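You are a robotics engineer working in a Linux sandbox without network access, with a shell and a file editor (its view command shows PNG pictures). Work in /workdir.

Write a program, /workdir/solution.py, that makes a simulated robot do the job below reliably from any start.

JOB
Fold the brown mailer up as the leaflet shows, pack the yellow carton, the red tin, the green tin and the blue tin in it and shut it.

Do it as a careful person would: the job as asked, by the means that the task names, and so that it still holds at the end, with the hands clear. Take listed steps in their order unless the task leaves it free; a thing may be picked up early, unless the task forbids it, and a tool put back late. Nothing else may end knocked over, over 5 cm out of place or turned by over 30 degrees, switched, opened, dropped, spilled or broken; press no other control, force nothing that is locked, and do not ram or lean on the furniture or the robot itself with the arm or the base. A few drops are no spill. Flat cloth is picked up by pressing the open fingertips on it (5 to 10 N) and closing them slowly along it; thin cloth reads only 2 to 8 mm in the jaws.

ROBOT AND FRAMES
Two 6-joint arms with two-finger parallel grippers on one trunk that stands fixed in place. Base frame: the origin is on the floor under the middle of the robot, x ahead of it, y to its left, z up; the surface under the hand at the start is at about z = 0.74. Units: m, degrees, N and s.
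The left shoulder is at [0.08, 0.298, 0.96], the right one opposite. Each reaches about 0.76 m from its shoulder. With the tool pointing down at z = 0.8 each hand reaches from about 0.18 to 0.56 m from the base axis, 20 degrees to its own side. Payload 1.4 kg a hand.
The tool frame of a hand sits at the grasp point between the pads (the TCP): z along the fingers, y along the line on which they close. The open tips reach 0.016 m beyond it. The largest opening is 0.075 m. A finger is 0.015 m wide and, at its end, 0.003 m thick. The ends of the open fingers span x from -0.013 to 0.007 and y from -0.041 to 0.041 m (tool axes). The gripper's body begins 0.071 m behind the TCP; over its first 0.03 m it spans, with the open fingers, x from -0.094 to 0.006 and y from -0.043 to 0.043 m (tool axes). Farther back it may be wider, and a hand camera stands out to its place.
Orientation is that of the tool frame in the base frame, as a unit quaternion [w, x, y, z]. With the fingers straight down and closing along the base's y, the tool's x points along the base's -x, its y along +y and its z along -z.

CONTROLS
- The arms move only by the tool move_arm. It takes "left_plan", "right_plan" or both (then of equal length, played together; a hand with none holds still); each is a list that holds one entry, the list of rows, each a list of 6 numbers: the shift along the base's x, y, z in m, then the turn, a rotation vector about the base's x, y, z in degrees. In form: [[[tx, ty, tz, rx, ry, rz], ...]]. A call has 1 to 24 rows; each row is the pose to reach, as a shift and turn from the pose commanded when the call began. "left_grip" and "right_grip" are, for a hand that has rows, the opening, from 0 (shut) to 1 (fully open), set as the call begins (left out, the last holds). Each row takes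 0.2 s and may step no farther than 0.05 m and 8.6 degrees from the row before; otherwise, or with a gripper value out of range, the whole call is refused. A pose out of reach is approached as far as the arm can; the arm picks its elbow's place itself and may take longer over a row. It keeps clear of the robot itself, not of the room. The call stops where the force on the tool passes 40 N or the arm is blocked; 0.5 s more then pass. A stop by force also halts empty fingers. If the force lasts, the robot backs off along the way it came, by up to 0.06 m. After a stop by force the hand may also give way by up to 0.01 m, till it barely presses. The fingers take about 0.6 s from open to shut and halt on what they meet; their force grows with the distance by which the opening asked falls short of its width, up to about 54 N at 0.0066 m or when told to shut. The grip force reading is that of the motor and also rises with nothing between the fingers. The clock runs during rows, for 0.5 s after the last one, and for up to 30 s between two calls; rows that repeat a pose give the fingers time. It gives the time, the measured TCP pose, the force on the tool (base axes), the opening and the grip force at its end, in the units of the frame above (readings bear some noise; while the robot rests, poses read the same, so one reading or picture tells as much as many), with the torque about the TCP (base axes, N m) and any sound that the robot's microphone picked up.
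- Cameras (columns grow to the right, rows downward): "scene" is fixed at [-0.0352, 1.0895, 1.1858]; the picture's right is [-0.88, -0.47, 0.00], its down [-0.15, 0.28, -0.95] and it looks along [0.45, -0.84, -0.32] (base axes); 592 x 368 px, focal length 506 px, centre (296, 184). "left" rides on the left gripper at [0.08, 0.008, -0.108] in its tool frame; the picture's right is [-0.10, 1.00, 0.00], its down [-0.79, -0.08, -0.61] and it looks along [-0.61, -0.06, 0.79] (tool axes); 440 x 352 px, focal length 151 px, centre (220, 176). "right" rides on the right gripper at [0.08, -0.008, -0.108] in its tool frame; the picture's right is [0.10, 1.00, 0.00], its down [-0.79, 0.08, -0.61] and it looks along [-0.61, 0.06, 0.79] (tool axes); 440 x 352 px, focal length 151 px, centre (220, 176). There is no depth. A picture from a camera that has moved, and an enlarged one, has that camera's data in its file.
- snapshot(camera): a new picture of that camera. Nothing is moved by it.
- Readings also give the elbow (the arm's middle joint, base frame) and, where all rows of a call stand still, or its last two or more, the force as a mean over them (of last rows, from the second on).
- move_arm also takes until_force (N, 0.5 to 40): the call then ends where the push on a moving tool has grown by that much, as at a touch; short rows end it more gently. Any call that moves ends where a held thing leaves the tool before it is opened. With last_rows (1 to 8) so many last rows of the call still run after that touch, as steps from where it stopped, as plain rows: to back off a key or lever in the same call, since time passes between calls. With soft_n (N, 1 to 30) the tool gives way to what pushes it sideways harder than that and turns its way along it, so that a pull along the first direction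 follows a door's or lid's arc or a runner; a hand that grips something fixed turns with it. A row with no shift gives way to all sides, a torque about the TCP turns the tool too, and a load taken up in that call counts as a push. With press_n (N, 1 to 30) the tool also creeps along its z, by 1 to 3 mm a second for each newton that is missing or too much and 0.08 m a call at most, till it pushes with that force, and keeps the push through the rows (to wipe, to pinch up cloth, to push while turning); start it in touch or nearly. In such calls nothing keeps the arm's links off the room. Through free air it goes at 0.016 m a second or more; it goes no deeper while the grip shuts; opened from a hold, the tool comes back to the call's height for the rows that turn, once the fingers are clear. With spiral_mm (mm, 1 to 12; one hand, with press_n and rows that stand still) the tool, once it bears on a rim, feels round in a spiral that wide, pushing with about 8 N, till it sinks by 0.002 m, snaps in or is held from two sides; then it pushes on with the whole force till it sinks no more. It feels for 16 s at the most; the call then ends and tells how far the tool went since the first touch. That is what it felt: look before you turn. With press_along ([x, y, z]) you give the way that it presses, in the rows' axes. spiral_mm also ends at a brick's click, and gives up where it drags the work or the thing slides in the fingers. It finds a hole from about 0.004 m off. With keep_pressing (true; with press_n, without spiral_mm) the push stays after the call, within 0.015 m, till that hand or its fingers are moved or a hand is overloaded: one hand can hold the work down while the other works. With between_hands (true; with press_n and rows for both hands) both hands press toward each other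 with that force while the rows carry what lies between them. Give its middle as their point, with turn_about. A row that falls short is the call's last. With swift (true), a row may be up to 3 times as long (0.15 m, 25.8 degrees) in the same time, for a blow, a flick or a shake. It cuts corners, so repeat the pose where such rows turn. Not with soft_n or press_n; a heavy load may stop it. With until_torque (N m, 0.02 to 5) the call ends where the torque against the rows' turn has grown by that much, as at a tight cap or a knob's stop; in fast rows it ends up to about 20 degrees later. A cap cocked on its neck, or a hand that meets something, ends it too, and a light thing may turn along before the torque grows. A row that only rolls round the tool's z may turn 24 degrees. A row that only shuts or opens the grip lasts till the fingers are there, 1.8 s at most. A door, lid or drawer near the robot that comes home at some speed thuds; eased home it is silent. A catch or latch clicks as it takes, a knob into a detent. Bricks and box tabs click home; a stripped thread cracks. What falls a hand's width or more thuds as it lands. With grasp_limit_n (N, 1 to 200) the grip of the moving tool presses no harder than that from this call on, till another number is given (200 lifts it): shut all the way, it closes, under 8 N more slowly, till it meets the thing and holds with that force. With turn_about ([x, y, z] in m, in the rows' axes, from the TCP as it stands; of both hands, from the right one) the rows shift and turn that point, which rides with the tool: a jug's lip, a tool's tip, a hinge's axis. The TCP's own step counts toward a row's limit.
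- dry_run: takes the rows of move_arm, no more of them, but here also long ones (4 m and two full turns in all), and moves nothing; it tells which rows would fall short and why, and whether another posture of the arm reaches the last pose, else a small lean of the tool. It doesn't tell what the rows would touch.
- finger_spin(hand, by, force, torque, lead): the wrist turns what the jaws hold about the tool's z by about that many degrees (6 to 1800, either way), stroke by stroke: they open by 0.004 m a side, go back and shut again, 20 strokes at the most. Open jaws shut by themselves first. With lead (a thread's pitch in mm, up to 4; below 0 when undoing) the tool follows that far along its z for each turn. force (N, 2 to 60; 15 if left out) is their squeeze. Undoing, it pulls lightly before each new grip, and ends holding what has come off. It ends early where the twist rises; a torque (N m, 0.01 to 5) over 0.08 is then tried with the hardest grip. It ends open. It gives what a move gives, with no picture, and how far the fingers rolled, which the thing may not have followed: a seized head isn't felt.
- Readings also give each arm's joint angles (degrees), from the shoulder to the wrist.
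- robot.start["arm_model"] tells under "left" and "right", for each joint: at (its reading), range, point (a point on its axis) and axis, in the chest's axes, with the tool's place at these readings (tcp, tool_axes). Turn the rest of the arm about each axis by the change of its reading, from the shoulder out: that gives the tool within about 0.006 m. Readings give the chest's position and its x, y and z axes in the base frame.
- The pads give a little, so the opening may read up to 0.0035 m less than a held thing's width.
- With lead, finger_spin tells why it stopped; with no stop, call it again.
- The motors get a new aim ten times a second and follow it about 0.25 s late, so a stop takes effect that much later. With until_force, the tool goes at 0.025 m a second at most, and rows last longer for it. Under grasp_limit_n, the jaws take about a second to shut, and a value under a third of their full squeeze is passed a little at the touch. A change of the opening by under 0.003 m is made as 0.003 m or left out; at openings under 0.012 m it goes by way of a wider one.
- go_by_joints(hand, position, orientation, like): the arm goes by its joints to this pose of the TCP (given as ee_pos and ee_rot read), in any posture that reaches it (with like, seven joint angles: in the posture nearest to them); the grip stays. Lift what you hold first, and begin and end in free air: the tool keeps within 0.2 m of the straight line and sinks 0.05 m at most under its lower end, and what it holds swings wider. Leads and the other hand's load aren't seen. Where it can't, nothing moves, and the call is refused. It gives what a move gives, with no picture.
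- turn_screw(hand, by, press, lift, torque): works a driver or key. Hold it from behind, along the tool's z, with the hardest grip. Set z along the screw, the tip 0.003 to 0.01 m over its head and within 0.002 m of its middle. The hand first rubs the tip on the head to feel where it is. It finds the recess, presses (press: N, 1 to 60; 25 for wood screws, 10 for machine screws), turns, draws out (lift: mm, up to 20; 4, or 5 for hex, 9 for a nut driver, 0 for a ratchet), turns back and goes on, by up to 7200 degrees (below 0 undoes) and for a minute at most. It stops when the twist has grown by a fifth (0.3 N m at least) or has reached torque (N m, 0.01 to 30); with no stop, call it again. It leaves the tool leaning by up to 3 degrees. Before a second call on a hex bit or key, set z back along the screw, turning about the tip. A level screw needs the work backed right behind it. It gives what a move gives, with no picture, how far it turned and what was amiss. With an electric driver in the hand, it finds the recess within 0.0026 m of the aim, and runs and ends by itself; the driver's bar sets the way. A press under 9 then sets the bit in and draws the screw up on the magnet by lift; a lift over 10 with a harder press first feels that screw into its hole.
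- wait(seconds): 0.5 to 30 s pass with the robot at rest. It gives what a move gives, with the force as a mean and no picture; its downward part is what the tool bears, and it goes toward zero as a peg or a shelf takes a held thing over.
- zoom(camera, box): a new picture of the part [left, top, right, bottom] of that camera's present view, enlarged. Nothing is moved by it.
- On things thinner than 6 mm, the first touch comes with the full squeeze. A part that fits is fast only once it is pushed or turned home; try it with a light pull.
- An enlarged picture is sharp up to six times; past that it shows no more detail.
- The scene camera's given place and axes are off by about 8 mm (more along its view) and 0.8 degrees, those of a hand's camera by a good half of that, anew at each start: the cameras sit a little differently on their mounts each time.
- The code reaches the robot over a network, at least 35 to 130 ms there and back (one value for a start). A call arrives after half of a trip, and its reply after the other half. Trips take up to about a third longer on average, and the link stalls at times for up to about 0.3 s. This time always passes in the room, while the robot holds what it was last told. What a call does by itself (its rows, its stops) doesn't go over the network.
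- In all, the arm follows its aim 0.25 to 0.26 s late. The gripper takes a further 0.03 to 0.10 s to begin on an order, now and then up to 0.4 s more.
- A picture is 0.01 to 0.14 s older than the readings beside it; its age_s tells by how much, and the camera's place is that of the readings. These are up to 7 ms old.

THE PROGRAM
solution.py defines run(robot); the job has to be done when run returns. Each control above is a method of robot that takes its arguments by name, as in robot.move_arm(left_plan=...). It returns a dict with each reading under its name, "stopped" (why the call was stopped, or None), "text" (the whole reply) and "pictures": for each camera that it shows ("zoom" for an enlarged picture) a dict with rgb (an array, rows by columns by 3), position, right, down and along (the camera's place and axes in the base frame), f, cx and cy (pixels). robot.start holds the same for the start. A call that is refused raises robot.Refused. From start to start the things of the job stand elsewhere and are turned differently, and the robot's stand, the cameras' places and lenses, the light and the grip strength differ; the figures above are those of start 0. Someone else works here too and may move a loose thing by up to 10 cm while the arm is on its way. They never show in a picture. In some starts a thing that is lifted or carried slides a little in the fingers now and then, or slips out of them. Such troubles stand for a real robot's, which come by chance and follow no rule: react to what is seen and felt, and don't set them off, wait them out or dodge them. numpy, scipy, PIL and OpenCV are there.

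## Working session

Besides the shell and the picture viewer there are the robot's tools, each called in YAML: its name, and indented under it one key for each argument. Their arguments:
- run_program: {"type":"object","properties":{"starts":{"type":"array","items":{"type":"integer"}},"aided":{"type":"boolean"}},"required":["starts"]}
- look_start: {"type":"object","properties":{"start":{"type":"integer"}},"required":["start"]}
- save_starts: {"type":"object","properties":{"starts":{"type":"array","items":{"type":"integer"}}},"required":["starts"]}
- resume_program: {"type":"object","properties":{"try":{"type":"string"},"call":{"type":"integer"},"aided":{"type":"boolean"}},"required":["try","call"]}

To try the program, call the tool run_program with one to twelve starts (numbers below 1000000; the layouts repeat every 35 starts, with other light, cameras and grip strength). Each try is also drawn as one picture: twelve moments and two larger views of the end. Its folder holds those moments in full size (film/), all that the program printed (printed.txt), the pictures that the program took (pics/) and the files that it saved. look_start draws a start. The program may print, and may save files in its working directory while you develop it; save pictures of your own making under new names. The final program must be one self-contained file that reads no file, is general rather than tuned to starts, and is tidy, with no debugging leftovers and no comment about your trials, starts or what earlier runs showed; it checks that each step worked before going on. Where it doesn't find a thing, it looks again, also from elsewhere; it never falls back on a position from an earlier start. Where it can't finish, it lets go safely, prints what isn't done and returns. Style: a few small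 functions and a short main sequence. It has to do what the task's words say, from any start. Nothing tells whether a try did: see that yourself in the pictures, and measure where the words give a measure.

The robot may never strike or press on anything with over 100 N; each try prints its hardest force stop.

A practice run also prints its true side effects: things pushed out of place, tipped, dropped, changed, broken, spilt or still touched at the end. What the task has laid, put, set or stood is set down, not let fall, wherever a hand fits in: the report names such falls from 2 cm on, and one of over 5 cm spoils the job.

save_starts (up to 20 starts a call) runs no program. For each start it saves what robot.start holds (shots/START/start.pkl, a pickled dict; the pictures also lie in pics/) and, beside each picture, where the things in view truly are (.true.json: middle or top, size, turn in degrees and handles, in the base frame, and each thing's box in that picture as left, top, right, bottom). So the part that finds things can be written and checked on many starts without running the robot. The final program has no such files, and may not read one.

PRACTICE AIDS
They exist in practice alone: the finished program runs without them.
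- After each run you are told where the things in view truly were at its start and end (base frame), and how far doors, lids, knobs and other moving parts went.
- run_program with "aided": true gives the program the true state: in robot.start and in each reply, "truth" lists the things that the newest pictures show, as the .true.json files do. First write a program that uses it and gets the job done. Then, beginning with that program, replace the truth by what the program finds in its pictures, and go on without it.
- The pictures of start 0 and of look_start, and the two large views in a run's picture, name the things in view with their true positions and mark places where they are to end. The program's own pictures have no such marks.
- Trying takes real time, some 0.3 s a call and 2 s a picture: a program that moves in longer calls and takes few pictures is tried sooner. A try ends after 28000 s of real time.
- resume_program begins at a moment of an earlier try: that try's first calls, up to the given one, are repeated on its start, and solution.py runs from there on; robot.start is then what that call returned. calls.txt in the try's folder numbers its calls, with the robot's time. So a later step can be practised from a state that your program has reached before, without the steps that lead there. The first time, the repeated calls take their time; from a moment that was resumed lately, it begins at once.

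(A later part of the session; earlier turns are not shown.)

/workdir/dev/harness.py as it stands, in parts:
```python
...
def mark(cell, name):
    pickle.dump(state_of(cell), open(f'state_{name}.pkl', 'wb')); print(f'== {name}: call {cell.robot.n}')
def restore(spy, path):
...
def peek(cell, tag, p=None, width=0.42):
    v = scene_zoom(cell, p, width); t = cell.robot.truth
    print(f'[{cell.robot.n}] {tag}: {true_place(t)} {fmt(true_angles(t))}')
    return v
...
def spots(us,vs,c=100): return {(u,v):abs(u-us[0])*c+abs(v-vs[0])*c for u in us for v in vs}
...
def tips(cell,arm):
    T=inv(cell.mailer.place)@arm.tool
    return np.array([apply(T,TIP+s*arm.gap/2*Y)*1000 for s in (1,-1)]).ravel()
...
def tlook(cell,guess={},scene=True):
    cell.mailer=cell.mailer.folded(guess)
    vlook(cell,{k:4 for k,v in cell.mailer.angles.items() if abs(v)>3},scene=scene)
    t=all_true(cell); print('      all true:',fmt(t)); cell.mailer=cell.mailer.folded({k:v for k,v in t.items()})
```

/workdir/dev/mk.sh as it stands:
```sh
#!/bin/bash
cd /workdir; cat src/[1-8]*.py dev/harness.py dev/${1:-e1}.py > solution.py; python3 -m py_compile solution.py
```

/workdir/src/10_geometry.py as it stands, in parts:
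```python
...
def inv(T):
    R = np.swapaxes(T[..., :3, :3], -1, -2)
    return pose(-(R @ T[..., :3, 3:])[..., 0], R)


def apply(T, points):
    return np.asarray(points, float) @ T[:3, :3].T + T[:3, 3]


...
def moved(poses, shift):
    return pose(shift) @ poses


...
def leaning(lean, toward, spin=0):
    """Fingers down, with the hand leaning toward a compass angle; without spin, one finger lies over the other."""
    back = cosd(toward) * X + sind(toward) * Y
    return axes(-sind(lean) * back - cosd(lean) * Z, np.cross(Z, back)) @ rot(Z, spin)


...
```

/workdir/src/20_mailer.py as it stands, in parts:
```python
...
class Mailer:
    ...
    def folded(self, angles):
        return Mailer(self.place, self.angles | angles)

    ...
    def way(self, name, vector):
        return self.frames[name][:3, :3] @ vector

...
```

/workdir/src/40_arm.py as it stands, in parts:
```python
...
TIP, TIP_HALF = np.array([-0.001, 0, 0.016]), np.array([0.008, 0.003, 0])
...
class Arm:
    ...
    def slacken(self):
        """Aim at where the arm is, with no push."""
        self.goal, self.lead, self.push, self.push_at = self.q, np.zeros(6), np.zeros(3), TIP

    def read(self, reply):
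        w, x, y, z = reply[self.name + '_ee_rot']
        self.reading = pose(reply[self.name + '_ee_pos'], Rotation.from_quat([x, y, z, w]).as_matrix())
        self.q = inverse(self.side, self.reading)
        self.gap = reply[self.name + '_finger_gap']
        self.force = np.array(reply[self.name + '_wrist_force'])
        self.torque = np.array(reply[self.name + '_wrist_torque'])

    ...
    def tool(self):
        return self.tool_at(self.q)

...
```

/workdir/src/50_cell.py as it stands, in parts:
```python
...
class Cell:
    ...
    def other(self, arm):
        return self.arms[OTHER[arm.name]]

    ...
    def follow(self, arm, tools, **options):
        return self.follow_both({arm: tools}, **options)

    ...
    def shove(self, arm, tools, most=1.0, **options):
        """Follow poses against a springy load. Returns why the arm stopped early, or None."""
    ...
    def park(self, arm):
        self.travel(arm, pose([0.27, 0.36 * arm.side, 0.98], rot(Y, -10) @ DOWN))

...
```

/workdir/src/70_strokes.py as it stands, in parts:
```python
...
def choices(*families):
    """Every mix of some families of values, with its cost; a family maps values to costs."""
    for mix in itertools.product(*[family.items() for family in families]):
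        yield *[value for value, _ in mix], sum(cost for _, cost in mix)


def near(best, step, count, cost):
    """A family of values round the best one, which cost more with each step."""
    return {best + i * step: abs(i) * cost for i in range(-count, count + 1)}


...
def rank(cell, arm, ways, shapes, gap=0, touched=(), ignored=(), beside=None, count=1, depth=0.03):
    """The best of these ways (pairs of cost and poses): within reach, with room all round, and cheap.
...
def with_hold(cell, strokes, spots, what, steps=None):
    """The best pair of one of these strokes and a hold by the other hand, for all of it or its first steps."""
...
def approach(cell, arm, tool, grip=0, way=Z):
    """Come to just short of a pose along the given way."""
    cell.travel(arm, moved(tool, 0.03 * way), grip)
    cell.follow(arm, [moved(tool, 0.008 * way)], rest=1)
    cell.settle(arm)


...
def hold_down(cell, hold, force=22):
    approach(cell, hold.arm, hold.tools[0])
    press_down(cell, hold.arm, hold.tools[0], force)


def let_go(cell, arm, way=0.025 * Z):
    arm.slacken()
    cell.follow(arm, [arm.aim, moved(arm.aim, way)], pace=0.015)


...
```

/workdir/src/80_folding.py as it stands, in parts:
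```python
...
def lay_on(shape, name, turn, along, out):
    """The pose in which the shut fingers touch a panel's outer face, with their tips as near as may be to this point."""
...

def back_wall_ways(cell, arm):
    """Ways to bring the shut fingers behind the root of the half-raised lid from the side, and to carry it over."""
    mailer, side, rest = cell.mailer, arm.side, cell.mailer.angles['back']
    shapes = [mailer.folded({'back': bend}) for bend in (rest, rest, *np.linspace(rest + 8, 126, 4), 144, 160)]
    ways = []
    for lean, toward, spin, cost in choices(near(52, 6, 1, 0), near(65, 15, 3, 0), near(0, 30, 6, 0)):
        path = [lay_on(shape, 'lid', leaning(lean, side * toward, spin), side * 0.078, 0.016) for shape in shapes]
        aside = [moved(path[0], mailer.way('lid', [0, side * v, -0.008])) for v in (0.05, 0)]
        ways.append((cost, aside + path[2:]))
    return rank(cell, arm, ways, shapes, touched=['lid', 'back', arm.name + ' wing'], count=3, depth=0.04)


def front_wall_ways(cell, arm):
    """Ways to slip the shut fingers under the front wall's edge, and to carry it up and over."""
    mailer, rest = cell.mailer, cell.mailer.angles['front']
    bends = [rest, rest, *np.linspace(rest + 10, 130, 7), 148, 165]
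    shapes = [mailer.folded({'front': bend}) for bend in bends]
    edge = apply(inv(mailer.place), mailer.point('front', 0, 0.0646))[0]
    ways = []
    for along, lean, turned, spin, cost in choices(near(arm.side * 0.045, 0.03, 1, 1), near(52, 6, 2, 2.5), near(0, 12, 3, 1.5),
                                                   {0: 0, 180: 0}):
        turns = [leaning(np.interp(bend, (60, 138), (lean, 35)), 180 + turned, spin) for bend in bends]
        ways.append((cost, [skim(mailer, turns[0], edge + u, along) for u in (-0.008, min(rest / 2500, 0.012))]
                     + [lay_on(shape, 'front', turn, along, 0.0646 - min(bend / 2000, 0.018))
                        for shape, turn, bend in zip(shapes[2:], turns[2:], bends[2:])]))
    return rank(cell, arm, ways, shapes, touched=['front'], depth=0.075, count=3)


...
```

resume_program:
  try: "032_start14"
  call: 188
  aided: true

```text
start 14: the program ran to its end; ended at 539 s after 122 calls; force stops 0; side effects: none; picture: runs/044_start14/film.png
truly, at the start (base frame, m): brown mailer middle [0.372, 0.043, 0.741], turned -92.0 degrees; yellow carton middle [0.529, -0.175, 0.751], turned -54.0 degrees; brown mailer inside top [0.376, 0.043, 0.743], turned -92.0 degrees; red tin middle [0.313, 0.359, 0.75], turned 120.0 degrees; green tin middle [0.526, 0.245, 0.75], turned -123.0 degrees; blue tin middle [0.27, -0.25, 0.75], turned -76.0 degrees; brown mailer right front ear middle [0.272, -0.082, 0.741], turned to -0.0 degrees (shut 90.0, open 0.0); brown mailer right outer wall middle [0.367, -0.093, 0.741], turned to 0.0 degrees (shut 90.0, open 0.0); brown mailer front wall middle [0.276, 0.047, 0.741], turned to 0.0 degrees (shut 90.0, open 0.0); brown mailer right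 wall top middle [0.365, -0.129, 0.741], turned to 0.0 degrees (shut 90.0, open 0.0); brown mailer right inner wall middle [0.364, -0.164, 0.741], turned to 0.0 degrees (shut 90.0, open 0.0); brown mailer left front ear middle [0.282, 0.175, 0.741], turned to -0.0 degrees (shut 90.0, open 0.0); brown mailer left outer wall middle [0.378, 0.179, 0.741], turned to 0.0 degrees (shut 90.0, open 0.0); brown mailer left wall top middle [0.379, 0.215, 0.741], turned to 0.0 degrees (shut 90.0, open 0.0); brown mailer right back ear middle [0.462, -0.089, 0.741], turned to 0.0 degrees (shut 90.0, open 0.0); brown mailer left inner wall middle [0.381, 0.25, 0.741], turned to 0.0 degrees (shut 90.0, open 0.0)
truly, at the end (base frame, m): brown mailer middle [0.352, -0.011, 0.75], turned -145.0 degrees; yellow carton middle [0.427, -0.598, 0.751], turned 0.0 degrees; brown mailer inside top [0.354, -0.014, 0.751], turned -145.0 degrees; red tin middle [0.313, 0.359, 0.75], turned 120.0 degrees; green tin middle [0.422, 0.448, 0.75], turned 90.0 degrees; blue tin middle [0.305, -0.603, 0.75], turned 32.0 degrees; brown mailer front wall middle [0.299, 0.064, 0.773], turned to 21.9 degrees (shut 90.0, open 0.0); brown mailer left front ear middle [0.405, 0.137, 0.773], turned to 0.0 degrees (shut 90.0, open 0.0); brown mailer left outer wall middle [0.463, 0.067, 0.75], turned to 0.5 degrees (shut 90.0, open 0.0); brown mailer right front ear middle [0.194, -0.01, 0.773], turned to 0.0 degrees (shut 90.0, open 0.0); brown mailer left wall top middle [0.493, 0.087, 0.75], turned to 0.4 degrees (shut 90.0, open 0.0); brown mailer back wall middle [0.407, -0.09, 0.742], turned to 7.2 degrees (shut 90.0, open 0.0); brown mailer right outer wall middle [0.24, -0.089, 0.75], turned to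 0.6 degrees (shut 90.0, open 0.0); brown mailer left inner wall middle [0.522, 0.107, 0.751], turned to -0.0 degrees (shut 90.0, open 0.0); brown mailer left back ear middle [0.512, -0.015, 0.742], turned to 0.2 degrees (shut 90.0, open 0.0); brown mailer right wall top middle [0.211, -0.109, 0.75], turned to -0.8 degrees (shut 90.0, open 0.0)
truly, parts that move: brown mailer right front ear turns from 90 (shut) to 0 (open) degrees: -0 at the start, -0 to -0 on the way, 0 at the end; brown mailer right outer wall turns from 90 (shut) to 0 (open) degrees: 0 at the start, 0 to 0.7 on the way, 0.6 at the end; brown mailer front wall turns from 90 (shut) to 0 (open) degrees: 0 at the start, 0 to 60.4 on the way, 21.9 at the end; brown mailer right wall top turns from 90 (shut) to 0 (open) degrees: 0 at the start, -0.8 to 0.4 on the way, -0.8 at the end; brown mailer right inner wall turns from 90 (shut) to 0 (open) degrees: 0 at the start, 0 to 0 on the way, 0 at the end; brown mailer left front ear turns from 90 (shut) to 0 (open) degrees: -0 at the start, -0 to -0 on the way, 0 at the end; brown mailer left outer wall turns from 90 (shut) to 0 (open) degrees: 0 at the start, 0 to 2.2 on the way, 0.5 at the end; brown mailer left wall top turns from 90 (shut) to 0 (open) degrees: 0 at the start, 0 to 0.5 on the way, 0.4 at the end
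-35.7] front=27 RW=12 agree 337 | true [393. -59. -36. 741.   0.] front=28
[231] lifted: [402. -58. -31. 741.   0.] RW=26 back=98 front=27 lid=7
[237] look: seen [397.7 -60.7 -31.7] front=32 back=41 RW=23 agree 378 | true [402. -59. -31. 741.   0.] RW=25 front=27 back=41
      all true: RW=25 front=27 back=41
== lifted: call 237
3.4742358571063 1.5683569716462404 [ 0.2 -0.4 -0.9] [-40.   60.    5.9]
[-3.5  8.4 30. ] [-51.9  60.1  -4.  -51.9  60.1  -4. ]
[252] half: [403. -61. -32. 741.   0.] RW=25 front=27 lid=2 back=124
[255] alone: [356. -17. -51. 741.   0.] RW=25 back=64
   [ 2.  -0.9 -0.7] [ 0.6 -0.8 -0.9] None
[257] step: [352. -11. -54. 741.   0.] RW=25 back=63
   [ 0.2 -0.2  1.6] [ 0.4 -0.5 -1.3] None
[259] step: [351. -11. -54. 741.   0.] back=60 RW=25
[261] end: [351. -11. -54. 741.   0.] back=60 RW=25
[264] released: [351. -10. -55. 742.   0.] RW=25 back=57
[267] look: seen [380.3 -75.1 -31.9] front=27 back=95 RW=25 agree 58 | true [351. -10. -55. 742.   0.] RW=25 back=57
      all true: RW=25 back=57
== back: call 267
-5.536614974472837 12.0 [ 0.4 -0.5 -0.8] [ 0.  0. -1.] [20.   0.   2.8]
[ 1.1  0.3 23.5] [20.5 -1.9  0.2 20.5 -1.9  0.2]
[276] held: [355. -15. -55. 769.  25.] back=25 RW=25 front=27
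== held: call 276
   [-0.5 -0.1 -5.1] [ 3.2  0.4 23.9] None
[283] step: [352. -11. -55. 745.   4.] back=4 front=22 RW=25
   [-0.6 -0.2 -3.5] [ 2.9  1.3 22.8] None
[285] step: [352. -11. -55. 746.   4.] back=4 front=22 RW=25
   [-1.6 -1.  -2.8] [ 2.8  0.5 23.4] None
[287] step: [352. -11. -55. 746.   4.] back=4 front=22 RW=25
   [-0.9  0.  -1.9] [ 2.2  0.9 23.1] None
[289] step: [352. -11. -55. 746.   4.] back=4 front=22 RW=25
   [-2.5  2.6  2.6] [ 2.6  1.2 23.2] None
[291] step: [352. -11. -55. 746.   4.] back=4 front=22 RW=25
   [-2.7  2.4  1.4] [ 2.1  1.8 22.4] None
[293] step: [352. -11. -55. 746.   4.] back=4 front=22 RW=25
   [-3.2  2.4  1.7] [ 1.7  1.6 22.8] None
[295] step: [352. -11. -55. 746.   4.] back=4 front=22 RW=25
[298] alone: [352. -11. -55. 750.   7.] front=22 back=7
   [-2.   2.6  2.2] [ 3.4 -0.7  2. ] None
[300] step: [352. -11. -55. 750.   7.] back=7 front=22
   [-2.8  1.2  2.3] [ 2.4 -0.5  1. ] None
[302] step: [352. -11. -55. 750.   7.] back=7 front=22
[304] end: [352. -11. -55. 750.   7.] back=7 front=22
[307] released: [352. -11. -55. 750.   7.] front=22 back=7
[310] look: seen [377.5 -74.3 -38.6] front=95 back=58 RW=26 agree 31 | true [352. -11. -55. 750.   7.] front=22 back=7
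      all true: front=22 back=7
== front: call 310
```

```bash
cd /workdir; cat runs/044*/printed.txt | cut -c1-200 | head -40
```

```text
pry front right 10.259487388612849 51.50000000000001 [ 0. -0. -1.]
[ 2.6  0.2 22.6] 0.0749 [-134.6  -50.3   -1.6  -59.8  -50.1    0.6]
[ 0.4  2.1 23.6] 0.0679 [-130.7  -51.2   -1.8  -62.8  -51.2    0.3]
[-1.5  1.7 22.3] 0.0662 [-127.6  -50.2   13.   -62.5  -50.6    0.9] 24.3
[-1.2 -0.7 17.2] 0.061 [-121.1  -50.1   26.3  -65.1  -50.5    2. ] 34.2
[-2.   0.5 13.8] 0.0605 [-113.9  -49.9   38.6  -65.   -50.3    2.9] 47.3
[-2.1  0.9 12.3] 0.0601 [-104.1  -49.7   49.   -64.7  -50.1    3.6] 60.4
[212] look: seen [388.5 -59.9 -36. ] front=25 RW=12 agree 522 | true [393. -59. -36. 742.   0.] front=28
      all true: front=28
12.0 8.539394460365365
[-5.1  2.3 27.6] [-13.   31.5  -4.1 -13.   31.5  -4.1]
[223] look: seen [386.9 -57.2 -35.7] front=27 RW=12 agree 337 | true [393. -59. -36. 741.   0.] front=28
[231] lifted: [402. -58. -31. 741.   0.] RW=26 back=98 front=27 lid=7
[237] look: seen [397.7 -60.7 -31.7] front=32 back=41 RW=23 agree 378 | true [402. -59. -31. 741.   0.] RW=25 front=27 back=41
      all true: RW=25 front=27 back=41
== lifted: call 237
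3.4742358571063 1.5683569716462404 [ 0.2 -0.4 -0.9] [-40.   60.    5.9]
[-3.5  8.4 30. ] [-51.9  60.1  -4.  -51.9  60.1  -4. ]
[252] half: [403. -61. -32. 741.   0.] RW=25 front=27 lid=2 back=124
[255] alone: [356. -17. -51. 741.   0.] RW=25 back=64
   [ 2.  -0.9 -0.7] [ 0.6 -0.8 -0.9] None
[257] step: [352. -11. -54. 741.   0.] RW=25 back=63
   [ 0.2 -0.2  1.6] [ 0.4 -0.5 -1.3] None
[259] step: [351. -11. -54. 741.   0.] back=60 RW=25
[261] end: [351. -11. -54. 741.   0.] back=60 RW=25
[264] released: [351. -10. -55. 742.   0.] RW=25 back=57
[267] look: seen [380.3 -75.1 -31.9] front=27 back=95 RW=25 agree 58 | true [351. -10. -55. 742.   0.] RW=25 back=57
      all true: RW=25 back=57
== back: call 267
-5.536614974472837 12.0 [ 0.4 -0.5 -0.8] [ 0.  0. -1.] [20.   0.   2.8]
[ 1.1  0.3 23.5] [20.5 -1.9  0.2 20.5 -1.9  0.2]
[276] held: [355. -15. -55. 769.  25.] back=25 RW=25 front=27
== held: call 276
   [-0.5 -0.1 -5.1] [ 3.2  0.4 23.9] None
[283] step: [352. -11. -55. 745.   4.] back=4 front=22 RW=25
   [-0.6 -0.2 -3.5] [ 2.9  1.3 22.8] None
[285] step: [352. -11. -55. 746.   4.] back=4 front=22 RW=25
   [-1.6 -1.  -2.8] [ 2.8  0.5 23.4] None
[287] step: [352. -11. -55. 746.   4.] back=4 front=22 RW=25
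   [-0.9  0.  -1.9] [ 2.2  0.9 23.1] None
```

```bash
cd /workdir; python3 - <<'E'
p='src/80_folding.py'; s=open(p).read()
s=s.replace("(rest, rest, *np.linspace(rest + 8, 126, 4), 144, 160)]","(rest, rest, *np.linspace(rest + 8, 134, 5))]")
open(p,'w').write(s)
E
cat > dev/e7.py <<'E'
def go(cell,arm,tools,most=1):
    for t in tools:
        why=cell.shove(arm,[t],most); print('  ',arm.force,cell.other(arm).force,why); peek(cell,'step')
def experiment(spy):
    cell = restore(spy,'/workdir/runs/044_start14/state_lifted.pkl')
    arm=cell.arms['right']
    s,h=with_hold(cell,back_wall_ways(cell,arm),spots((-0.02,-0.03,-0.04),(0.04,0.06,0.08)),'back')
    print(s.score,h.score,h.tools[0][:3,2],apply(inv(cell.mailer.place),apply(h.tools[0],TIP))*1000)
    hold_down(cell,h); print(h.arm.force,tips(cell,h.arm))
    approach(cell,arm,s.tools[0],way=-s.tools[0][:3,2]); cell.follow(arm,s.tools[:2],pace=0.006); cell.shove(arm,s.tools[2:])
    t0=time.time()
    for dwell in (1,4,10,30,60,120):
        cell.follow(arm,s.tools[-4:],pace=0.012)
        for i in range(-(-dwell//30)): cell.robot.wait(seconds=min(dwell,30))
        peek(cell,f'end {dwell}')
        cell.follow(arm,s.tools[-2:-5:-1],pace=0.012); cell.follow(arm,s.tools[1:2],pace=0.012); peek(cell,'released')
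    cell.robot.wait(seconds=30); peek(cell,'30 later')
    cell.robot.wait(seconds=30); cell.robot.wait(seconds=30); peek(cell,'90 later')
E
dev/mk.sh e7
```

```text
(no output)
```

resume_program:
  try: "044_start14"
  call: 237
  aided: true

```text
start 14: the program ran to its end; ended at 828 s after 61 calls; force stops 0; side effects: mailer is still touched; mailer left front ear is still touched; picture: runs/045_start14/film.png
truly, at the start (base frame, m): brown mailer middle [0.372, 0.043, 0.741], turned -92.0 degrees; yellow carton middle [0.529, -0.175, 0.751], turned -54.0 degrees; brown mailer inside top [0.376, 0.043, 0.743], turned -92.0 degrees; red tin middle [0.313, 0.359, 0.75], turned 120.0 degrees; green tin middle [0.526, 0.245, 0.75], turned -123.0 degrees; blue tin middle [0.27, -0.25, 0.75], turned -76.0 degrees; brown mailer right front ear middle [0.272, -0.082, 0.741], turned to -0.0 degrees (shut 90.0, open 0.0); brown mailer right outer wall middle [0.367, -0.093, 0.741], turned to 0.0 degrees (shut 90.0, open 0.0); brown mailer front wall middle [0.276, 0.047, 0.741], turned to 0.0 degrees (shut 90.0, open 0.0); brown mailer right wall top middle [0.365, -0.129, 0.741], turned to 0.0 degrees (shut 90.0, open 0.0); brown mailer right inner wall middle [0.364, -0.164, 0.741], turned to 0.0 degrees (shut 90.0, open 0.0); brown mailer left front ear middle [0.282, 0.175, 0.741], turned to -0.0 degrees (shut 90.0, open 0.0); brown mailer left outer wall middle [0.378, 0.179, 0.741], turned to 0.0 degrees (shut 90.0, open 0.0); brown mailer left wall top middle [0.379, 0.215, 0.741], turned to 0.0 degrees (shut 90.0, open 0.0); brown mailer right back ear middle [0.462, -0.089, 0.741], turned to 0.0 degrees (shut 90.0, open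 0.0); brown mailer left inner wall middle [0.381, 0.25, 0.741], turned to 0.0 degrees (shut 90.0, open 0.0)
truly, at the end (base frame, m): brown mailer middle [0.405, -0.066, 0.741], turned -122.0 degrees; yellow carton middle [0.427, -0.598, 0.751], turned 0.0 degrees; red tin middle [0.313, 0.359, 0.75], turned 120.0 degrees; green tin middle [0.422, 0.448, 0.75], turned 90.0 degrees; blue tin middle [0.305, -0.603, 0.75], turned 32.0 degrees; brown mailer front wall middle [0.325, -0.016, 0.752], turned to 19.1 degrees (shut 90.0, open 0.0); brown mailer right back ear middle [0.397, -0.212, 0.772], turned to -1.1 degrees (shut 90.0, open 0.0); brown mailer left front ear middle [0.393, 0.093, 0.751], turned to -1.3 degrees (shut 90.0, open 0.0); brown mailer right lid wing middle [0.413, -0.205, 0.869], turned to 24.5 degrees (shut 90.0, open 0.0); brown mailer left outer wall middle [0.477, 0.05, 0.742], turned to 0.0 degrees (shut 90.0, open 0.0); brown mailer back wall middle [0.465, -0.103, 0.773], turned to 77.6 degrees (shut 90.0, open 0.0); brown mailer lid middle [0.481, -0.113, 0.866], turned to 1.1 degrees (shut 90.0, open 0.0); brown mailer left wall top middle [0.496, 0.08, 0.742], turned to 0.2 degrees (shut 90.0, open 0.0); brown mailer left back ear middle [0.533, 0.006, 0.772], turned to -1.1 degrees (shut 90.0, open 0.0); brown mailer right outer wall middle [0.333, -0.181, 0.742], turned to 0.0 degrees (shut 90.0, open 0.0); brown mailer left inner wall middle [0.514, 0.11, 0.742], turned to -0.1 degrees (shut 90.0, open 0.0)
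truly, parts that move: brown mailer right front ear turns from 90 (shut) to 0 (open) degrees: -0 at the start, -0 to -0 on the way, 0 at the end; brown mailer right outer wall turns from 90 (shut) to 0 (open) degrees: 0 at the start, 0 to 0.3 on the way, 0 at the end; brown mailer front wall turns from 90 (shut) to 0 (open) degrees: 0 at the start, 0 to 60.4 on the way, 19.1 at the end; brown mailer right wall top turns from 90 (shut) to 0 (open) degrees: 0 at the start, 0 to 0.4 on the way, 0.2 at the end; brown mailer right inner wall turns from 90 (shut) to 0 (open) degrees: 0 at the start, 0 to 0 on the way, 0 at the end; brown mailer left front ear turns from 90 (shut) to 0 (open) degrees: -0 at the start, -1.9 to -0 on the way, -1.3 at the end; brown mailer left outer wall turns from 90 (shut) to 0 (open) degrees: 0 at the start, 0 to 0.2 on the way, 0 at the end; brown mailer left wall top turns from 90 (shut) to 0 (open) degrees: 0 at the start, 0 to 0.5 on the way, 0.2 at the end
6.399784657750251 -6.317781873785796 [ 0.3 -0.6 -0.8] [-30.  40.   7.]
[-5.8  8.3 26. ] [-37.   39.2   0.1 -37.   39.2   0.1]
[256] end 1: [405. -63. -32. 741.   0.] RW=25 front=20 lid=2 back=135
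[259] released: [405. -63. -32. 741.   0.] front=20 RW=25 back=70
[262] end 4: [405. -63. -32. 741.   0.] RW=25 RBE=-2 front=20 back=135
[265] released: [405. -64. -32. 741.   0.] front=20 RW=25 back=76
[268] end 10: [405. -64. -32. 741.   0.] RW=25 RBE=-2 front=20 back=135
[271] released: [405. -64. -32. 741.   0.] front=20 RW=25 back=77
[274] end 30: [405. -64. -32. 741.   0.] RW=25 RBE=-2 front=20 back=135
[277] released: [405. -64. -32. 741.   0.] front=20 RW=25 back=77
[281] end 60: [405. -65. -32. 741.   0.] RW=25 RBE=-2 front=19 back=135
[284] released: [405. -65. -32. 741.   0.] front=19 RW=25 back=78
[290] end 120: [405. -65. -32. 741.   0.] RW=25 RBE=-2 front=19 back=135
[293] released: [405. -65. -32. 741.   0.] front=19 RW=25 back=78
[295] 30 later: [405. -65. -32. 741.   0.] front=19 RW=25 back=78
[298] 90 later: [405. -66. -32. 741.   0.] front=19 RW=24 back=78
```

```bash
cd /workdir; python3 - <<'E'
p='src/80_folding.py'; s=open(p).read()
i=s.index('def back_wall_ways'); j=s.index('def front_wall_ways')
s=s[:i]+'''def back_wall_ways(cell, arm):
    """Ways to bring the shut fingers behind the half-raised lid from the side, and to lay it over the base."""
    mailer, side, rest = cell.mailer, arm.side, cell.mailer.angles['back']
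    bends = [rest, rest, *np.linspace(rest + 8, 166, 8)]
    shapes = [mailer.folded({'back': bend, 'lid': 5 * (bend > rest), arm.name + ' wing': min(mailer.angles[arm.name + ' wing'], 180 - bend)})
              for bend in bends]
    ways = []
    for lean, toward, spin, cost in choices(near(52, 6, 1, 0), near(65, 15, 3, 0), near(0, 30, 6, 0)):
        path = [lay_on(shape, 'lid', leaning(np.interp(bend, (90, 166), (lean, 25)), side * toward, spin), side * 0.072, 0.07)
                for shape, bend in zip(shapes, bends)]
        aside = [moved(path[0], mailer.way('lid', [0, side * v, -0.008])) for v in (0.05, 0)]
        ways.append((cost, aside + path[2:]))
    return rank(cell, arm, ways, shapes, touched=['lid', 'back', arm.name + ' wing'], count=3, depth=0.04)


'''+s[j:]
open(p,'w').write(s)
E
cat > dev/e7.py <<'E'
def go(cell,arm,tools,most=1):
    for t in tools:
        why=cell.shove(arm,[t],most); print('  ',arm.force,cell.other(arm).force,why); peek(cell,'step')
def experiment(spy):
    cell = restore(spy,'/workdir/runs/044_start14/state_lifted.pkl')
    arm=cell.arms['right']
    s,h=with_hold(cell,back_wall_ways(cell,arm),spots((0,0.02,-0.02),(0.185,0.2)),'back')
    print(s.score,h.score,h.tools[0][:3,2],apply(inv(cell.mailer.place),apply(h.tools[0],TIP))*1000)
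    hold_down(cell,h,27); print(h.arm.force,tips(cell,h.arm))
    approach(cell,arm,s.tools[0],way=-s.tools[0][:3,2]); cell.follow(arm,s.tools[:2],pace=0.006); go(cell,arm,s.tools[2:],0.5)
    cell.robot.wait(seconds=10); peek(cell,'end'); arm.slacken()
    cell.follow(arm,s.tools[-2:-8:-1]); let_go(cell,arm,-0.08*arm.tool[:3,2]); peek(cell,'released'); let_go(cell,h.arm)
    tlook(cell,{'back':92})
    mark(cell,'back')
    arm=cell.arms['left']
    s,h=with_hold(cell,front_wall_ways(cell,arm),spots((0.02,0.035),(0,-0.04,-0.08)),'front')
    print(s.score,h.score,s.tools[0][:3,2],h.tools[0][:3,2],apply(inv(cell.mailer.place),apply(h.tools[0],TIP))*1000)
    cell.park(arm); hold_down(cell,h); print(h.arm.force,tips(cell,h.arm)); peek(cell,'held'); mark(cell,'held')
    approach(cell,arm,s.tools[0]); cell.follow(arm,s.tools[:2],pace=0.006); go(cell,arm,s.tools[2:])
    cell.robot.wait(seconds=10); peek(cell,'end'); arm.slacken()
    cell.follow(arm,s.tools[-2:-7:-1]); let_go(cell,arm,-0.06*arm.tool[:3,2]); peek(cell,'released'); let_go(cell,h.arm,-0.08*h.arm.tool[:3,2])
    tlook(cell,{'front':95})
    mark(cell,'front')
E
dev/mk.sh e7; cat > /tmp/c.py <<'E'
exec(open('/workdir/dev/lib.py').read())
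exec(open('/workdir/dev/harness.py').read())
class S: pass
cell=restore(S(),'/workdir/runs/044_start14/state_lifted.pkl')
arm=cell.arms['right']
s,h=with_hold(cell,back_wall_ways(cell,arm),spots((0,0.02,-0.02),(0.185,0.2)),'back')
print(s.score,h.score,h.tools[0][:3,2],apply(inv(cell.mailer.place),apply(h.tools[0],TIP))*1000)
cell.mailer=cell.mailer.folded({'back':95,'right wing':12}); arm=cell.arms['left']
s,h=with_hold(cell,front_wall_ways(cell,arm),spots((0.02,0.035),(0,-0.04,-0.08)),'front')
print(s.score,h.score,s.tools[0][:3,2],h.tools[0][:3,2],apply(inv(cell.mailer.place),apply(h.tools[0],TIP))*1000)
E
time python3 /tmp/c.py | sed 's/np.float64//g'
```

```text
5.260710537172091 9.933975104913667 [ 0.  0. -1.] [-20.  185.    2.8]
-1.289418270776876 -1.2227854211768854 [ 0.4 -0.5 -0.8] [ 0.3 -0.  -1. ] [ 20.  -80.    4.5]
real	0m4.089s
user	0m3.913s
sys	0m0.297s
```

```bash
cd /workdir && ls && wc -l src/*.py dev/*.py && cat dev/mk.sh && cat dev/e7.py
```

```text
__pycache__
dev
pics
runs
shots
solution.py
src
start0
   172 src/10_geometry.py
   113 src/20_mailer.py
   215 src/30_vision.py
   124 src/40_arm.py
   159 src/50_cell.py
   113 src/60_calibrate.py
   156 src/70_strokes.py
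    60 src/75_goods.py
   162 src/80_folding.py
    19 dev/an.py
   117 dev/base.py
    23 dev/colors.py
     9 dev/colors2.py
    17 dev/crops.py
    20 dev/e1.py
    18 dev/e10.py
    42 dev/e2.py
    33 dev/e3.py
    42 dev/e4.py
    19 dev/e5.py
    15 dev/e6.py
    23 dev/e7.py
     8 dev/e8.py
    20 dev/e9.py
    35 dev/flat.py
    35 dev/fr.py
    32 dev/fr2.py
   121 dev/harness.py
    18 dev/layouts.py
    34 dev/lib.py
    65 dev/rig0.py
    18 dev/sheet.py
    14 dev/t.py
    21 dev/t2.py
    10 dev/tr.py
  2102 total
#!/bin/bash
cd /workdir; cat src/[1-8]*.py dev/harness.py dev/${1:-e1}.py > solution.py; python3 -m py_compile solution.py
def go(cell,arm,tools,most=1):
    for t in tools:
        why=cell.shove(arm,[t],most); print('  ',arm.force,cell.other(arm).force,why); peek(cell,'step')
def experiment(spy):
    cell = restore(spy,'/workdir/runs/044_start14/state_lifted.pkl')
    arm=cell.arms['right']
    s,h=with_hold(cell,back_wall_ways(cell,arm),spots((0,0.02,-0.02),(0.185,0.2)),'back')
    print(s.score,h.score,h.tools[0][:3,2],apply(inv(cell.mailer.place),apply(h.tools[0],TIP))*1000)
    hold_down(cell,h,27); print(h.arm.force,tips(cell,h.arm))
    approach(cell,arm,s.tools[0],way=-s.tools[0][:3,2]); cell.follow(arm,s.tools[:2],pace=0.006); go(cell,arm,s.tools[2:],0.5)
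    cell.robot.wait(seconds=10); peek(cell,'end'); arm.slacken()
    cell.follow(arm,s.tools[-2:-8:-1]); let_go(cell,arm,-0.08*arm.tool[:3,2]); peek(cell,'released'); let_go(cell,h.arm)
    tlook(cell,{'back':92})
    mark(cell,'back')
    arm=cell.arms['left']
    s,h=with_hold(cell,front_wall_ways(cell,arm),spots((0.02,0.035),(0,-0.04,-0.08)),'front')
    print(s.score,h.score,s.tools[0][:3,2],h.tools[0][:3,2],apply(inv(cell.mailer.place),apply(h.tools[0],TIP))*1000)
    cell.park(arm); hold_down(cell,h); print(h.arm.force,tips(cell,h.arm)); peek(cell,'held'); mark(cell,'held')
    approach(cell,arm,s.tools[0]); cell.follow(arm,s.tools[:2],pace=0.006); go(cell,arm,s.tools[2:])
    cell.robot.wait(seconds=10); peek(cell,'end'); arm.slacken()
    cell.follow(arm,s.tools[-2:-7:-1]); let_go(cell,arm,-0.06*arm.tool[:3,2]); peek(cell,'released'); let_go(cell,h.arm,-0.08*h.arm.tool[:3,2])
    tlook(cell,{'front':95})
    mark(cell,'front')
```

```bash
cd /workdir && cat src/10_geometry.py src/20_mailer.py
```

```text
import itertools

import cv2
import numpy as np
from scipy.ndimage import map_coordinates
from scipy.optimize import least_squares
from scipy.spatial.transform import Rotation

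SIDE = {'left': 1, 'right': -1}
OTHER = {'left': 'right', 'right': 'left'}
TABLE = 0.74
X, Y, Z = np.eye(3)


class Failed(Exception):
    """A step could not be done."""


# ---------------------------------------------------------------- geometry

def unit(v):
    v = np.asarray(v, float)
    return v / np.maximum(np.linalg.norm(v, axis=-1, keepdims=True), 1e-12)


def dot(a, b):
    return (a * b).sum(-1)


def sind(deg):
    return np.sin(np.radians(deg))


def cosd(deg):
    return np.cos(np.radians(deg))


def angle(y, x):
    return np.degrees(np.arctan2(y, x))


def rot(axis, deg):
    return Rotation.from_rotvec(unit(axis) * np.radians(deg)).as_matrix()


def rotvec(R):
    return Rotation.from_matrix(R).as_rotvec(degrees=True)


def pose(p=(0, 0, 0), R=np.eye(3)):
    p, R = np.asarray(p, float), np.asarray(R, float)
    T = np.zeros(np.broadcast_shapes(p.shape[:-1], R.shape[:-2]) + (4, 4))
    T[..., :3, :3], T[..., :3, 3], T[..., 3, 3] = R, p, 1
    return T


def small(x):
    """A pose from a shift in mm and a rotation vector in degrees."""
    return pose(np.asarray(x[:3]) / 1000, cv2.Rodrigues(np.radians(np.asarray(x[3:6], float)))[0])


def inv(T):
    R = np.swapaxes(T[..., :3, :3], -1, -2)
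    return pose(-(R @ T[..., :3, 3:])[..., 0], R)


def apply(T, points):
    return np.asarray(points, float) @ T[:3, :3].T + T[:3, 3]


def turn_about(point, axis, deg):
    R = cv2.Rodrigues(unit(axis) * np.radians(deg))[0]
    return pose(point - R @ point, R)


def offset(A, B):
    """Shift (m) and turn (degrees) that lead from pose A to pose B."""
    return np.r_[B[:3, 3] - A[:3, 3], rotvec(B[:3, :3] @ A[:3, :3].T)]


def shifted(A, step):
    return pose(A[:3, 3] + step[:3], cv2.Rodrigues(np.radians(step[3:]))[0] @ A[:3, :3])


def distance(A, B):
    step = offset(A, B)
    return np.linalg.norm(step[:3]), np.linalg.norm(step[3:])


def moved(poses, shift):
    return pose(shift) @ poses


def blend(A, B, share):
    return shifted(A, offset(A, B) * share)


def in_steps(rows, shift, turn):
    """Rows of poses (one for each hand) that lead from the first of these rows through the others in short steps."""
    steps = []
    for last, row in zip(rows, rows[1:]):
        count = int(np.max([np.divide(distance(A, B), (shift, turn)) for A, B in zip(last, row)])) + 1
        steps += [[blend(A, B, (i + 1) / count) for A, B in zip(last, row)] for i in range(count)]
    return np.array(steps)


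def on_table(x, y, yaw):
    return pose([x, y, TABLE], rot(Z, yaw))


def axes(z, x_hint):
    z = unit(z)
    x = unit(x_hint - z * dot(z, x_hint)[..., None])
    return np.stack([x, np.cross(z, x), z], -1)


def leaning(lean, toward, spin=0):
    """Fingers down, with the hand leaning toward a compass angle; without spin, one finger lies over the other."""
    back = cosd(toward) * X + sind(toward) * Y
    return axes(-sind(lean) * back - cosd(lean) * Z, np.cross(Z, back)) @ rot(Z, spin)


DOWN = axes(-Z, -X)


# ---------------------------------------------------------------- arm kinematics

UPPER_ARM, FOREARM, FOREARM_BEND, WRIST_LINK = 0.264, 0.2522, 13.78, 0.074
WRIST = np.array([-0.0441, 0, -0.1665])
JOINT_RANGE = np.array([[-148, 173], [-88, 118], [2, 175], [-88, 88], [2, 178], [-118, 118]], float)


def arm_plane(side, swing):
    heading = -side * swing[..., None]
    return cosd(heading) * X + sind(heading) * Y, cosd(heading) * Y - sind(heading) * X


def forward(side, q):
    """Tool pose, and shoulder, elbow, wrist joint and wrist centre, for joint angles q."""
    out, across = arm_plane(side, q[..., 0])
    pitch = np.cumsum(q[..., 1:4], -1) - [0, FOREARM_BEND, 0]
    links = [sind(pitch[..., i, None]) * out + cosd(pitch[..., i, None]) * Z for i in range(3)]
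    joints = [np.array([0.06, 0.3 * side, 0.96]) + 0.02 * out]
    for link, length in zip(links, (UPPER_ARM, FOREARM, WRIST_LINK)):
        joints.append(joints[-1] + length * link)
    z = sind(q[..., 4, None]) * links[2] - side * cosd(q[..., 4, None]) * across
    level = np.cross(across, links[2])
    R = axes(z, cosd(q[..., 5, None]) * level - side * sind(q[..., 5, None]) * np.cross(z, level))
    return pose(joints[-1] - R @ WRIST, R), np.stack(joints, -2)


def inverse(side, T):
    """Joint angles for tool poses T; out of reach shows as an elbow angle below its range."""
    x, z = T[..., :3, 0], T[..., :3, 2]
    wrist = T[..., :3, 3] + T[..., :3, :3] @ WRIST - [0.06, 0.3 * side, 0.96]
    swing = -side * angle(wrist[..., 1], wrist[..., 0])
    out, across = arm_plane(side, np.asarray(swing))
    link = unit(z - across * dot(z, across)[..., None])
    level = np.cross(across, link)
    joint = wrist - WRIST_LINK * link - 0.02 * out
    bend = (dot(joint, joint) - UPPER_ARM ** 2 - FOREARM ** 2) / (2 * UPPER_ARM * FOREARM)
    elbow = np.degrees(np.arccos(np.clip(bend, -1, 1)))
    lift = angle(dot(joint, out), joint[..., 2]) - angle(FOREARM * sind(elbow), UPPER_ARM + FOREARM * cosd(elbow))
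    elbow = elbow + FOREARM_BEND - 300 * np.maximum(bend - 0.97, 0)
    pitch = angle(dot(link, out), link[..., 2]) % 360
    return np.stack([swing, lift, elbow, pitch - lift - elbow, angle(dot(z, link), -side * dot(z, across)),
                     angle(-side * dot(x, np.cross(z, level)), dot(x, level))], -1)


def joint_room(q):
    """Degrees left to the nearest joint limit."""
    return np.minimum(q - JOINT_RANGE[:, 0], JOINT_RANGE[:, 1] - q).min(-1)


# ---------------------------------------------------------------- the mailer as a tree of hinged panels

CARD = 0.0028


class Panel:
    """A convex piece of the flat blank (mm; x runs from front to lid, y to the left), hinged along its first edge."""

    def __init__(self, parent, outline, creases=(0,), mirror=(1, 1)):
        self.parent, self.creases = parent, creases
        self.outline = np.c_[np.array(outline) * mirror / 1000, np.full(len(outline), CARD / 2)]
        self.edges = np.roll(self.outline, -1, 0) - self.outline
        normals = unit(np.cross(self.edges, Z))
        self.normals = normals * np.sign(dot(normals, self.outline - self.outline.mean(0)))[:, None]
        self.hinge = self.outline[:2].mean(0)
        self.out = -self.normals[0]
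        self.axis = np.cross(self.out, Z)

    def beyond(self, points):
        """How far points of the flat blank lie outside the outline (negative within)."""
        return (points @ self.normals.T - dot(self.normals, self.outline)).max(-1)


def blank():
    wall = [(64, -100), (64, 100), (128.6, 100), (128.6, -100)]
    ear = [(127.3, 100), (66.8, 100), (67.5, 157), (70, 160.3), (111.5, 160.3), (125.5, 134)]
    tuck = [(253.3, -88), (253.3, 88), (296, 88), (308.5, 82.5), (313.8, 70), (313.8, -70), (308.5, -82.5), (296, -88)]
    wing = [(248.7, 91.6), (130.5, 91.6), (140, 114.6), (160, 133.6), (185, 148.4), (229, 148.4)]
    panels = {
        'base': Panel(None, [(-64, -103.2), (-64, 103.2), (64, 103.2), (64, -103.2)], (0, 1, 2, 3)),
        'front': Panel('base', wall, (0, 1, 3), (-1, 1)),
        'back': Panel('base', wall, (0, 1, 2, 3)),
        'lid': Panel('back', [(128.6, -91.6), (128.6, 91.6), (253.3, 91.6), (253.3, -91.6)], (0, 1, 2, 3)),
        'tuck': Panel('lid', tuck)}
    for name, s in SIDE.items():
        panels.update({
            name + ' front ear': Panel('front', ear, mirror=(-1, s)),
            name + ' back ear': Panel('back', ear, mirror=(1, s)),
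            name + ' wing': Panel('lid', wing, mirror=(1, s)),
            name + ' outer': Panel('base', [(-65.3, 103.2), (65.3, 103.2), (65.3, 168.3), (-65.3, 168.3)], (0, 2), (1, s)),
            name + ' top': Panel(name + ' outer', [(-62, 168.3), (62, 168.3), (62, 175.2), (-62, 175.2)], (0, 2), (1, s)),
            name + ' inner': Panel(name + ' top', [(-61.7, 175.2), (61.7, 175.2), (58.8, 238.5), (-58.8, 238.5)],
                                   mirror=(1, s))})
    return panels


PANELS = blank()
HINGES = list(PANELS)[1:]


def lineage(name):
    return [name] + lineage(PANELS[name].parent) if name != 'base' else []


class Mailer:
    """Where the mailer stands and how far each crease is folded (degrees)."""

    def __init__(self, place, angles=None):
        self.place = place
        self.angles = dict.fromkeys(HINGES, 0.0) | (angles or {})
        self.frames = {'base': place}
        for name in HINGES:
            panel = PANELS[name]
            self.frames[name] = self.frames[panel.parent] @ turn_about(panel.hinge, panel.axis, self.angles[name])

    def folded(self, angles):
        return Mailer(self.place, self.angles | angles)

    def point(self, name, along, out, above=0.0):
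        """A point of a panel: along its hinge, out from it, and above its inner face."""
        panel = PANELS[name]
        return apply(self.frames[name], panel.hinge + along * np.abs(panel.axis) + out * panel.out + above * Z)

    def way(self, name, vector):
        return self.frames[name][:3, :3] @ vector

    def clearance(self, points, names=PANELS):
        """Distance from the points to the nearest of these panels."""
        least = np.full(points.shape[:-1], np.inf)
        for name in names:
            local = apply(inv(self.frames[name]), points)
            least = np.minimum(least, np.hypot(np.maximum(PANELS[name].beyond(local), 0), local[..., 2] - CARD / 2))
        return least - CARD / 2

    def hits(self, eye, points):
        """For each panel, where rays from the eye meet it: 1 at the given points, infinite for a miss."""
        shares = []
        for name, panel in PANELS.items():
            back = inv(self.frames[name])
            start, ray = apply(back, eye), (points - eye) @ back[:3, :3].T
            share = (CARD / 2 - start[2]) / (ray[:, 2] + 1e-12)
            shares.append(np.where((share > 0) & (panel.beyond(start + share[:, None] * ray) < 0), share, np.inf))
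        return np.array(shares).T


def edge_samples():
    """Points along all panel edges: panel number, place, outward normal, and whether the edge is a crease."""
    rows = []
    for number, panel in enumerate(PANELS.values()):
        for i, (start, edge, normal) in enumerate(zip(panel.outline, panel.edges, panel.normals)):
            length = np.linalg.norm(edge)
            for step in np.arange(0.004, length - 0.003, 0.004):
                p = start + edge * step / length
                notch, tab = p[0] < -0.128 and abs(p[1]) < 0.013, abs(p[1]) > 0.238 and 0.019 < abs(p[0]) < 0.05
                if not notch and not tab:
                    rows.append((number, p, normal, i in panel.creases))
    return [np.array(column) for column in zip(*rows)]


EDGE_PANEL, EDGE_POINT, EDGE_NORMAL, EDGE_CREASE = edge_samples()
CARRIES = np.array([[hinge in lineage(name) for hinge in HINGES] for name in PANELS])
```

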